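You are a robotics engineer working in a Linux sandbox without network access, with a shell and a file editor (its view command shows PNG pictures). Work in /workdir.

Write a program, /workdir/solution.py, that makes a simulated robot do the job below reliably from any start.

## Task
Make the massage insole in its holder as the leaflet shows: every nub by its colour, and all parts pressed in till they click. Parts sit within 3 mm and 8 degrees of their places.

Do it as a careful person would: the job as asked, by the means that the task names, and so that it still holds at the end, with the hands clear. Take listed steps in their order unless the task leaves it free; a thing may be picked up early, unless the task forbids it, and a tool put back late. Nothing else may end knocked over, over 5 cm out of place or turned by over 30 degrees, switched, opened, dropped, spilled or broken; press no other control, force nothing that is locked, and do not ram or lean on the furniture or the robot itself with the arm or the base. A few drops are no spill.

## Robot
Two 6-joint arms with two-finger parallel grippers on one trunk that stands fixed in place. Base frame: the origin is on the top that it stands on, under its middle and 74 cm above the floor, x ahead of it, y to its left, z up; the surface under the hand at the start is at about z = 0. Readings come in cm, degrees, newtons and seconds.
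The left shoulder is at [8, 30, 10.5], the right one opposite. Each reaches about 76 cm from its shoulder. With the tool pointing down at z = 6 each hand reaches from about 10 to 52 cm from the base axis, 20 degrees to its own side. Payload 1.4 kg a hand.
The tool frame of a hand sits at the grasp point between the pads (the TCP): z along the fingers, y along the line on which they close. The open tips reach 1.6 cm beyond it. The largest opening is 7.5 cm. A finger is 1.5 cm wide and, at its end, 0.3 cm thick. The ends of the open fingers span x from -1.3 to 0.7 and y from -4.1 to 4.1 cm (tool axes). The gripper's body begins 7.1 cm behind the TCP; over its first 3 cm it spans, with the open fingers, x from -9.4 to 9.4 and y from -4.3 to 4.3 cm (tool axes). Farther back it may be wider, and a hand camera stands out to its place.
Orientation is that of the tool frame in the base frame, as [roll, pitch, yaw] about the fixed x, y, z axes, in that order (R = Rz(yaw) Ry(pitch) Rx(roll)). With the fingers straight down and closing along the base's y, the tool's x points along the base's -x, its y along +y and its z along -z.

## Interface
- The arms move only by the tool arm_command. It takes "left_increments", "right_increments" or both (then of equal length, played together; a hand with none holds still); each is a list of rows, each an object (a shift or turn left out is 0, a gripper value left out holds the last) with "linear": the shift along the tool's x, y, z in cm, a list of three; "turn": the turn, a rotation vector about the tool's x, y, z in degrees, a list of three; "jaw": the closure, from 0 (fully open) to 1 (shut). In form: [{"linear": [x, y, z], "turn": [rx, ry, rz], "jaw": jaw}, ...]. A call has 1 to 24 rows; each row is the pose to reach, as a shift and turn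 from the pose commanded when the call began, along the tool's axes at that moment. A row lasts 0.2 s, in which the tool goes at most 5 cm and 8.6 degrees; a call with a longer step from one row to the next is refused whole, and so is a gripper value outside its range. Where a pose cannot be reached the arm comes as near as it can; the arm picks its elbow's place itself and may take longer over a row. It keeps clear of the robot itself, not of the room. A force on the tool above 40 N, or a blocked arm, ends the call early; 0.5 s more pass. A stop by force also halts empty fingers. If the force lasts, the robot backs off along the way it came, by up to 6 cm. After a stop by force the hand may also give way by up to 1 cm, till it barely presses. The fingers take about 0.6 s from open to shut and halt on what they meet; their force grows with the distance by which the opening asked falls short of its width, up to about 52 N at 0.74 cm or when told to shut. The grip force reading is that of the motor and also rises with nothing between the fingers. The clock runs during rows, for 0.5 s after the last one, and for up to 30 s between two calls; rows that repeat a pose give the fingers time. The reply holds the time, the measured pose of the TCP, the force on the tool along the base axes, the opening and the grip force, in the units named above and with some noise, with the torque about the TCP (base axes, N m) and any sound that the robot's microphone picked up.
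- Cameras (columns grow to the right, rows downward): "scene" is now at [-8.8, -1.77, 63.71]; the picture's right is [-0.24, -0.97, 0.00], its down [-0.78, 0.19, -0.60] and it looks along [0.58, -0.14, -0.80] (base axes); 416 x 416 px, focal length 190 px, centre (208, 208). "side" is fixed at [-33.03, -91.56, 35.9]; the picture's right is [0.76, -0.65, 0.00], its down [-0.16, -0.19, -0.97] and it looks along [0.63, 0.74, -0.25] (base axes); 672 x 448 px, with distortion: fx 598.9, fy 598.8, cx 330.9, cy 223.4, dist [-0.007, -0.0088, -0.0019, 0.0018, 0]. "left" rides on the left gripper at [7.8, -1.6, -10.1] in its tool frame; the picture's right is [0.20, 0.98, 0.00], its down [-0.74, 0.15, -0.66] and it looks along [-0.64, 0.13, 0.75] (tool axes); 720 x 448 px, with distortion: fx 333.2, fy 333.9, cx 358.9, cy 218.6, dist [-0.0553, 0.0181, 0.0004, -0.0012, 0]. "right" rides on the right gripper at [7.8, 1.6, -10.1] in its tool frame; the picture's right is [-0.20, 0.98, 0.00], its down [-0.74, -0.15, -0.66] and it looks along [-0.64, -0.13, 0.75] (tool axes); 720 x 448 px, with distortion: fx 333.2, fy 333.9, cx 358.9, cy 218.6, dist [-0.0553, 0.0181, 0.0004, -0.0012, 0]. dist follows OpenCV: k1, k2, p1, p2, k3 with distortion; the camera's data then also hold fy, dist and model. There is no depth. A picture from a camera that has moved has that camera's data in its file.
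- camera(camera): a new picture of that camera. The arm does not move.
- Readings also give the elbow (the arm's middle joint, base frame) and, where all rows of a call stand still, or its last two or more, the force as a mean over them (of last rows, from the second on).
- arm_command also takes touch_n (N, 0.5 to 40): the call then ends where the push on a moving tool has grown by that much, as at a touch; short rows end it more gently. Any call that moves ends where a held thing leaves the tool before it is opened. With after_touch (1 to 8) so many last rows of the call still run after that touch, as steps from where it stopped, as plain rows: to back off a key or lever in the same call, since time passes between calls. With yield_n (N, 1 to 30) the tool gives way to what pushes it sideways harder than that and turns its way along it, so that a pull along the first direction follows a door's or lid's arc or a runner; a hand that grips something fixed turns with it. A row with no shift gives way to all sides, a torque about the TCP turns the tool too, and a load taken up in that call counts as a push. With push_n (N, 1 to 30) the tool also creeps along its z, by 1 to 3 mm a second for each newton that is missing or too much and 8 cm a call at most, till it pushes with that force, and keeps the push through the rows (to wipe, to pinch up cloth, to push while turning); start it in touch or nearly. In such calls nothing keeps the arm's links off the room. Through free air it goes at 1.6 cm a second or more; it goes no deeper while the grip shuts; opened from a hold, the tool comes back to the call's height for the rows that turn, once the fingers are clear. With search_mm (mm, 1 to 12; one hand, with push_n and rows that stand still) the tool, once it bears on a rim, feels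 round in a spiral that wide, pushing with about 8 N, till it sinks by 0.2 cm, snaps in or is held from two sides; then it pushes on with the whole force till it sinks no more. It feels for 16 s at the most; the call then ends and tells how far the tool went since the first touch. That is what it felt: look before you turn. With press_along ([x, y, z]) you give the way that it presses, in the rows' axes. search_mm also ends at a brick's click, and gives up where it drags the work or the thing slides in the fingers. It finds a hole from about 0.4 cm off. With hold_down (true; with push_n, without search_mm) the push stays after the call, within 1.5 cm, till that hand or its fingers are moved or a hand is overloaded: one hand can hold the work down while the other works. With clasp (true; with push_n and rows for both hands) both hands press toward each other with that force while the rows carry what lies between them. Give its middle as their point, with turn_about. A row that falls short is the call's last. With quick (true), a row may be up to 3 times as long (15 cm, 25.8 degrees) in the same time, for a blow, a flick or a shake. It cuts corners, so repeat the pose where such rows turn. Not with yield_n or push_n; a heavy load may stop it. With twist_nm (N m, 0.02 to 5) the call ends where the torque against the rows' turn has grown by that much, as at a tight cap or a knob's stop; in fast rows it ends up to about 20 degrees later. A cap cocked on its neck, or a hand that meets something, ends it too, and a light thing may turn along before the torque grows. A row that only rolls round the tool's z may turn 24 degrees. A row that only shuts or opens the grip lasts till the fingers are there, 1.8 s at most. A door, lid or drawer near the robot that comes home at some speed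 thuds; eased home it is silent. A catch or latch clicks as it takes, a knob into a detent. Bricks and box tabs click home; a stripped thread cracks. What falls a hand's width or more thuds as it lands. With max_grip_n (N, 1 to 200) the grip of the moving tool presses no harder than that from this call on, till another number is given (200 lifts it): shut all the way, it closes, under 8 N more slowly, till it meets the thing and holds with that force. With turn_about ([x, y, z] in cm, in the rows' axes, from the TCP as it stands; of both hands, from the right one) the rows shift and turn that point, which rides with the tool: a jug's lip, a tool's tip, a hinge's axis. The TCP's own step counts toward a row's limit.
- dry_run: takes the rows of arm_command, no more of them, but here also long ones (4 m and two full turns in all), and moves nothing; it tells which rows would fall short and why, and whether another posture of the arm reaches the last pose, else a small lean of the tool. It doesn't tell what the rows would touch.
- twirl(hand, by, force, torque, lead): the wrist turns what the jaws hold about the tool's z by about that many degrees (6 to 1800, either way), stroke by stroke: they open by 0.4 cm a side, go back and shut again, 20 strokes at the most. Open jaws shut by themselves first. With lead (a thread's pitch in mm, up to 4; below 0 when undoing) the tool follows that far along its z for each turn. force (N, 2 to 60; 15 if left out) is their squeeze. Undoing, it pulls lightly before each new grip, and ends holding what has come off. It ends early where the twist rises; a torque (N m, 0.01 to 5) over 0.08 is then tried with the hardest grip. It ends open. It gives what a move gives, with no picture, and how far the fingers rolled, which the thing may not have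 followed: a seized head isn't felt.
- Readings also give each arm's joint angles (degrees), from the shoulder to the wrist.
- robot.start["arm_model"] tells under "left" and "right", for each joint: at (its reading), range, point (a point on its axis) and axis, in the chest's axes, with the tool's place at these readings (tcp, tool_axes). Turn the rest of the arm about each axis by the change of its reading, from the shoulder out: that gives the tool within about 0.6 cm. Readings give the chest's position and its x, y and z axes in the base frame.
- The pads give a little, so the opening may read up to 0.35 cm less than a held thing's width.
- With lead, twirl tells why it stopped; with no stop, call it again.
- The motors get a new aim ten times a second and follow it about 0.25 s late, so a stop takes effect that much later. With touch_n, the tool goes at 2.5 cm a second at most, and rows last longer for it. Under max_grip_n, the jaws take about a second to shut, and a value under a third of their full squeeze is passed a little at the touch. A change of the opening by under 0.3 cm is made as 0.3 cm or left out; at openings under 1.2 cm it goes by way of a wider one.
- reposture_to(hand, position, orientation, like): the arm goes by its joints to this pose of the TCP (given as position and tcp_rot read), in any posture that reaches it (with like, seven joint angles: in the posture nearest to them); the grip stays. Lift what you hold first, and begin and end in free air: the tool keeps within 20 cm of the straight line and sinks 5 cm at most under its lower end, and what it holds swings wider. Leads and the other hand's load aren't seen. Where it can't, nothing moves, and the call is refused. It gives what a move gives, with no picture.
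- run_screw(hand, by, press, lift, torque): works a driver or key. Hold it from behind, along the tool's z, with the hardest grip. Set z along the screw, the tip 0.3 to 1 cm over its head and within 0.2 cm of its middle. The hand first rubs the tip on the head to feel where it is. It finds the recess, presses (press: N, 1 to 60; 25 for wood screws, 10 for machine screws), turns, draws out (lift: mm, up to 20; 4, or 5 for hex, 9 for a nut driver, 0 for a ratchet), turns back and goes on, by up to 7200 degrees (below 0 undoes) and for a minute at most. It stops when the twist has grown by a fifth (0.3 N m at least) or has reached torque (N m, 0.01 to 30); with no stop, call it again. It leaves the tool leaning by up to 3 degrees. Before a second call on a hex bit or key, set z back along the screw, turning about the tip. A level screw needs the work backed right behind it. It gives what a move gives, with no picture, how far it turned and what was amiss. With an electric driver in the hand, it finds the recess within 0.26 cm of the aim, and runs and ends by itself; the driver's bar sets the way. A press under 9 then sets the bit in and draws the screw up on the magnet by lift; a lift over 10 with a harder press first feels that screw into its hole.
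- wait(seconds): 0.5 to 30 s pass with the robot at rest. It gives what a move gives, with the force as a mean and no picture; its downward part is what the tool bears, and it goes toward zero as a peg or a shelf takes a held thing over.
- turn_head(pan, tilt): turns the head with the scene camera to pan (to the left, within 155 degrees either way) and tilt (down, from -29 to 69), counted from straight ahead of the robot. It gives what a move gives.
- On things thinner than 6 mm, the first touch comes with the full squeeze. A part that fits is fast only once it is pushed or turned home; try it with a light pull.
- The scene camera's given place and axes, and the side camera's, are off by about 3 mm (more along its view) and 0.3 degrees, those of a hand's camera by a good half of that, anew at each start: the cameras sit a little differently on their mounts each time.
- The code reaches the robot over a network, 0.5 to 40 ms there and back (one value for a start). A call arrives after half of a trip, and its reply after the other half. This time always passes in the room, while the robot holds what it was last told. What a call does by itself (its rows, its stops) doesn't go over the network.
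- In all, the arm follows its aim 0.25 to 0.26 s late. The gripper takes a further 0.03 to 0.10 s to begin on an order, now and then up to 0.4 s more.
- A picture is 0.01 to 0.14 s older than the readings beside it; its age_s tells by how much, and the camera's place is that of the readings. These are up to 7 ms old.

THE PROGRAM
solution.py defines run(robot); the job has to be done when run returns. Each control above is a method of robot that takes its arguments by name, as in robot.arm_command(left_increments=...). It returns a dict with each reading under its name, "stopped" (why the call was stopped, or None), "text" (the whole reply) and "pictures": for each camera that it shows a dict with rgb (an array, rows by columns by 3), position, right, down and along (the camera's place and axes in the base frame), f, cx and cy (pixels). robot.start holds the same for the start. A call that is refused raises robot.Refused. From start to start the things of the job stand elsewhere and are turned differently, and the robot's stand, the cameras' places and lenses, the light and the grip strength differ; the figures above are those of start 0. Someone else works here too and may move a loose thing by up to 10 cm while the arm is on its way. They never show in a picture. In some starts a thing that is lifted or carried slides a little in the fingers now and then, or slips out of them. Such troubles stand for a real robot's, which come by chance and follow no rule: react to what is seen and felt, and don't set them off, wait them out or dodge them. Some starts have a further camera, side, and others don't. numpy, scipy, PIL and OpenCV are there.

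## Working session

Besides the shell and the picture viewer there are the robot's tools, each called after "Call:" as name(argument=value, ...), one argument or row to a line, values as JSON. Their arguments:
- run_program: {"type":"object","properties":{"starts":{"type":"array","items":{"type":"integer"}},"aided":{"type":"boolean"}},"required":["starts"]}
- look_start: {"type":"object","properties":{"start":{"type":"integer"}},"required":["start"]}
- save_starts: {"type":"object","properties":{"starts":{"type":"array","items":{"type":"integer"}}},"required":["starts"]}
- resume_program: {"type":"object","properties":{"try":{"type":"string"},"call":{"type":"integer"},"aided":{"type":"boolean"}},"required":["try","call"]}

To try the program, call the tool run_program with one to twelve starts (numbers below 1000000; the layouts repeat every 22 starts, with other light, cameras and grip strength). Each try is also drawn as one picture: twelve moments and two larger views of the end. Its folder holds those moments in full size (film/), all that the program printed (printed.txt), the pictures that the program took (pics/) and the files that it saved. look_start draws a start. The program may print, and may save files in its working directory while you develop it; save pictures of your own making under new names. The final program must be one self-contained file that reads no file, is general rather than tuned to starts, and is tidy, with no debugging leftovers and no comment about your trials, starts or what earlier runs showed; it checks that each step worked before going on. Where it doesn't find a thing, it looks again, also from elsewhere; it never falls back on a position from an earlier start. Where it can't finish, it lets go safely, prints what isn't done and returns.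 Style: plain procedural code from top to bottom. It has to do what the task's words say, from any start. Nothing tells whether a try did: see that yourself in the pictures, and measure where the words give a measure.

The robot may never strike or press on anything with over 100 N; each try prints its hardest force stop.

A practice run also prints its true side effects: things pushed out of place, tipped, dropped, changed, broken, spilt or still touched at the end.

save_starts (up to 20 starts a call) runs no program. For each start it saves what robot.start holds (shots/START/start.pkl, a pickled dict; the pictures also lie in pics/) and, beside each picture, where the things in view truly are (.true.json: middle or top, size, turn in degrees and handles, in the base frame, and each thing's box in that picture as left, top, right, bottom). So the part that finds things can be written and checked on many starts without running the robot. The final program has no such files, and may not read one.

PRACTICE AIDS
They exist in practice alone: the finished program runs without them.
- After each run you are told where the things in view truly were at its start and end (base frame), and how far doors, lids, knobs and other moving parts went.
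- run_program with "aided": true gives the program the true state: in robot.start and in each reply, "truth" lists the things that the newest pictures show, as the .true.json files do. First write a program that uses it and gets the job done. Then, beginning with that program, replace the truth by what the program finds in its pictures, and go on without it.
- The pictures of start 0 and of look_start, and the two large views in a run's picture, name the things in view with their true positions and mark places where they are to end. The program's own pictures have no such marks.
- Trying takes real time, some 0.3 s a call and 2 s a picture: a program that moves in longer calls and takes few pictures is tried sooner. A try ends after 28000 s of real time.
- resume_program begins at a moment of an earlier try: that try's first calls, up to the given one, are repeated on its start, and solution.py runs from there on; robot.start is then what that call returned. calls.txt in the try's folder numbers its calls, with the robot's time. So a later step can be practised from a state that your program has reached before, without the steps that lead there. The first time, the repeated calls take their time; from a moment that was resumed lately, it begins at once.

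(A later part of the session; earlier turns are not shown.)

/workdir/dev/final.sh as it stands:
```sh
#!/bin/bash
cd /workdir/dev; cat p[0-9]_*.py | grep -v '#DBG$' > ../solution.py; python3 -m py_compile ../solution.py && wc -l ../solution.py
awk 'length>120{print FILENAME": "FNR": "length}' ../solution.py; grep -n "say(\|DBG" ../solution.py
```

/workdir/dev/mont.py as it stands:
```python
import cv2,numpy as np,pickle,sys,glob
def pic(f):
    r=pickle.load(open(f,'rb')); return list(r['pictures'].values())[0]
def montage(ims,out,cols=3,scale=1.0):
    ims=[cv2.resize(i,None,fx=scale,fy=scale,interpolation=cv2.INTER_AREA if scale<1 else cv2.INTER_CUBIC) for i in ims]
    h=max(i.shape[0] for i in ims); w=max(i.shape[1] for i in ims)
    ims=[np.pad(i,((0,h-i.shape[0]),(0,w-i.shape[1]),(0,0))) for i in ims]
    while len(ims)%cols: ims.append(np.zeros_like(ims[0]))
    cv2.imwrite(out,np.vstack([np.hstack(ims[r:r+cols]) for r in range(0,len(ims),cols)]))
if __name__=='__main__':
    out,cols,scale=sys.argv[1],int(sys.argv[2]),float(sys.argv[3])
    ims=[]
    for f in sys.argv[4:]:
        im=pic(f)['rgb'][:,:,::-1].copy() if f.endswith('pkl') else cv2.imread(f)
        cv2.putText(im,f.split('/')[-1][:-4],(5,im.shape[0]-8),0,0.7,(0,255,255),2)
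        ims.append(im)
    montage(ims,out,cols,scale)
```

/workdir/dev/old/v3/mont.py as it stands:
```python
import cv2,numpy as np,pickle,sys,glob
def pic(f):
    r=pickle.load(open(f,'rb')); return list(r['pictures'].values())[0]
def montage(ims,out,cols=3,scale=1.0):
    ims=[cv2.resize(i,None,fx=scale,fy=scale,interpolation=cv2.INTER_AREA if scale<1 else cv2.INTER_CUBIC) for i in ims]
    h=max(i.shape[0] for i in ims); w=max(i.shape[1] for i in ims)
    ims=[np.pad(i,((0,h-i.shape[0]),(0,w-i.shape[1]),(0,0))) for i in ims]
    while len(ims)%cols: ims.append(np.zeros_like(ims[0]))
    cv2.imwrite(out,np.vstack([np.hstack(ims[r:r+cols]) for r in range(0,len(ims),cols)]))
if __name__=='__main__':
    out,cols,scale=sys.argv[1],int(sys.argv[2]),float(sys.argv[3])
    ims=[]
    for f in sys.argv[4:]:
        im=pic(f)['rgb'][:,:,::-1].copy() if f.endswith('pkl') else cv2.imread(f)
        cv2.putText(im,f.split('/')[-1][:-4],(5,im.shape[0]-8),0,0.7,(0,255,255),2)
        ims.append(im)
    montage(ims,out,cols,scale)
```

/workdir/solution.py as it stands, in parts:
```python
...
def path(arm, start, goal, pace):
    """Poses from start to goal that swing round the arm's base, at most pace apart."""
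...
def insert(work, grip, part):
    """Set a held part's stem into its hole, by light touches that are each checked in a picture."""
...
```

View /workdir/tmp/a.png

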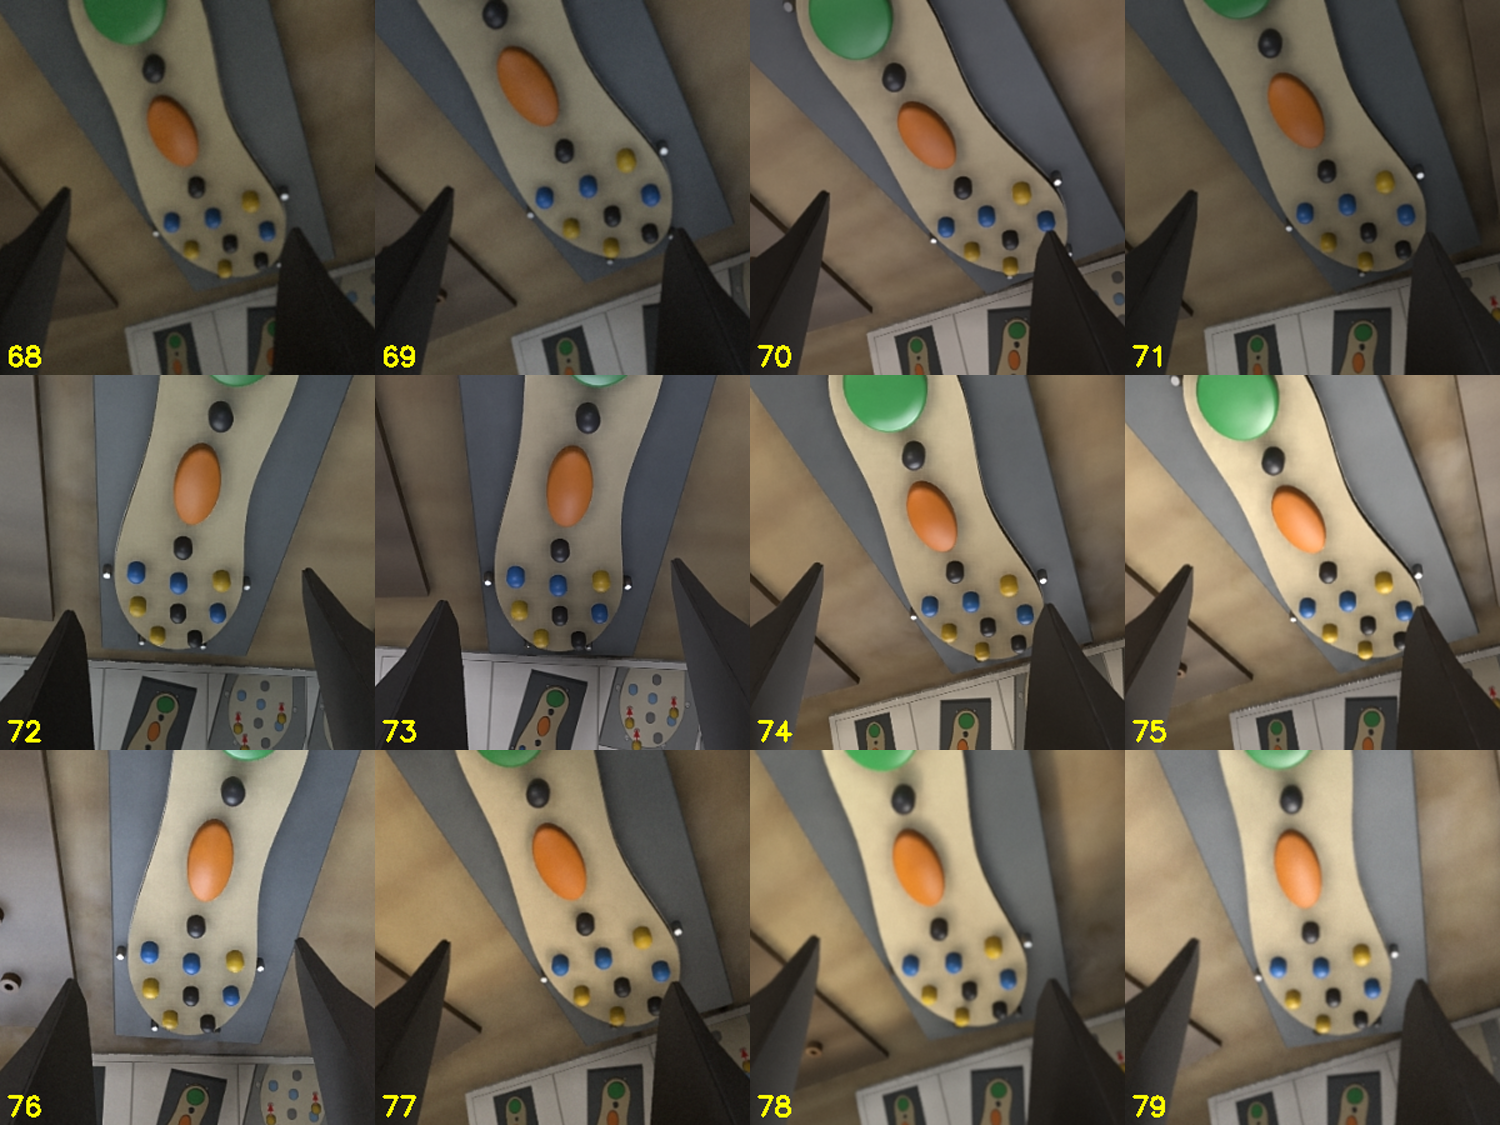

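```bash
cd /workdir/runs; python3 - <<'E'
import cv2,sys,glob,re
sys.path.insert(0,'/workdir/dev')
from mont import montage
ims=[]
for s in (68,74,78):
    fs=[f for f in sorted(glob.glob(f'034_start{s}/pics/*.png')) if 'scene' not in f and '/000' not in f][2:14]
    for f in fs:
        im=cv2.imread(f)[0:336,120:600].copy()
        cv2.putText(im,f'{s} '+f.split('/')[-1][:-4],(5,im.shape[0]-8),0,0.9,(0,255,255),2); ims.append(im)
montage(ims,'/workdir/tmp/a.png',6,0.55)
for d in sorted(glob.glob('034_*')):
    t=''.join({'cam':'c','arm':'a','rep':'R'}.get(l.split()[3][:3],'?') for l in open(d+'/calls.txt'))
    print(d,'three looks in a row:',[m.start() for m in re.finditer('(?=ca{1,2}cac)',t)])
E
cmp 034_start68/solution.py ../solution.py && echo same file
```

```text
034_start68 three looks in a row: [13, 47, 73, 95]
034_start69 three looks in a row: [12, 14, 39, 66, 99]
034_start70 three looks in a row: [13, 15, 41, 68, 104]
034_start71 three looks in a row: [43, 73, 96]
034_start72 three looks in a row: [74, 76, 99, 124]
034_start73 three looks in a row: [14, 63, 96]
034_start74 three looks in a row: [12, 14, 57, 84, 105]
034_start75 three looks in a row: [12, 14, 38, 64, 88, 148]
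034_start76 three looks in a row: [28, 31, 73, 101, 223]
034_start77 three looks in a row: [12, 14, 23, 41, 66, 85]
034_start78 three looks in a row: [12, 14, 30, 33, 49, 77, 105, 129]
034_start79 three looks in a row: [15, 65, 89]
same file
```

View /workdir/tmp/a.png

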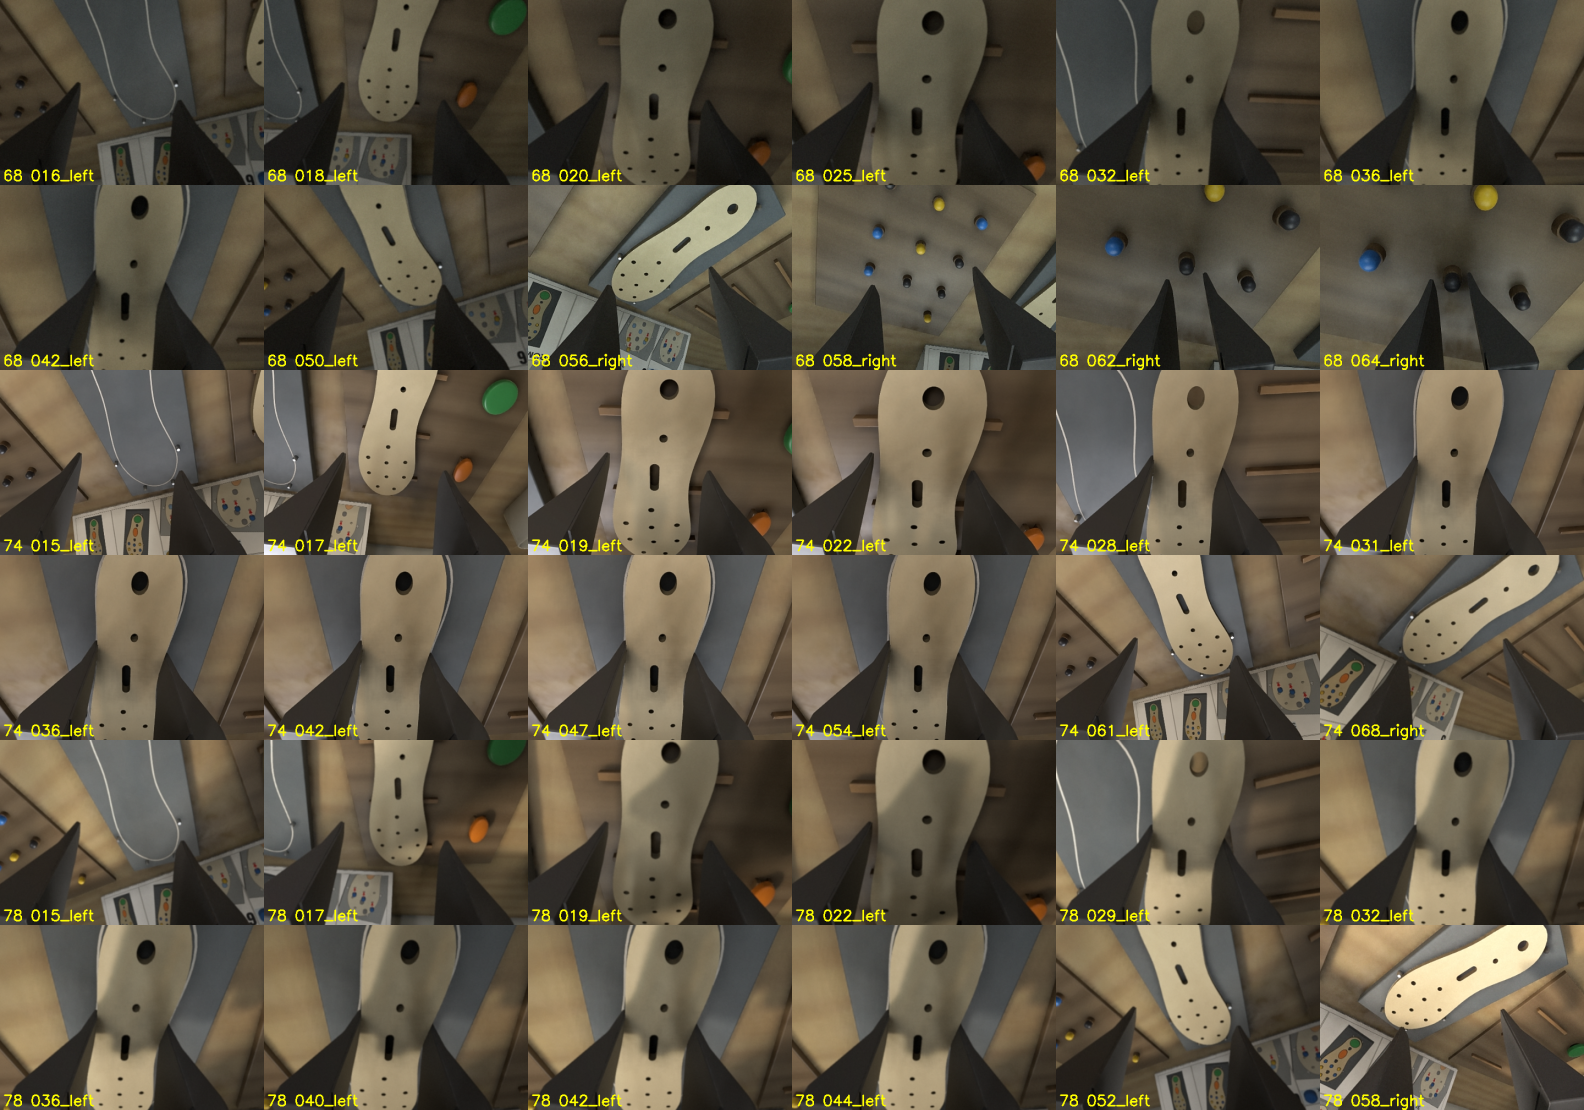

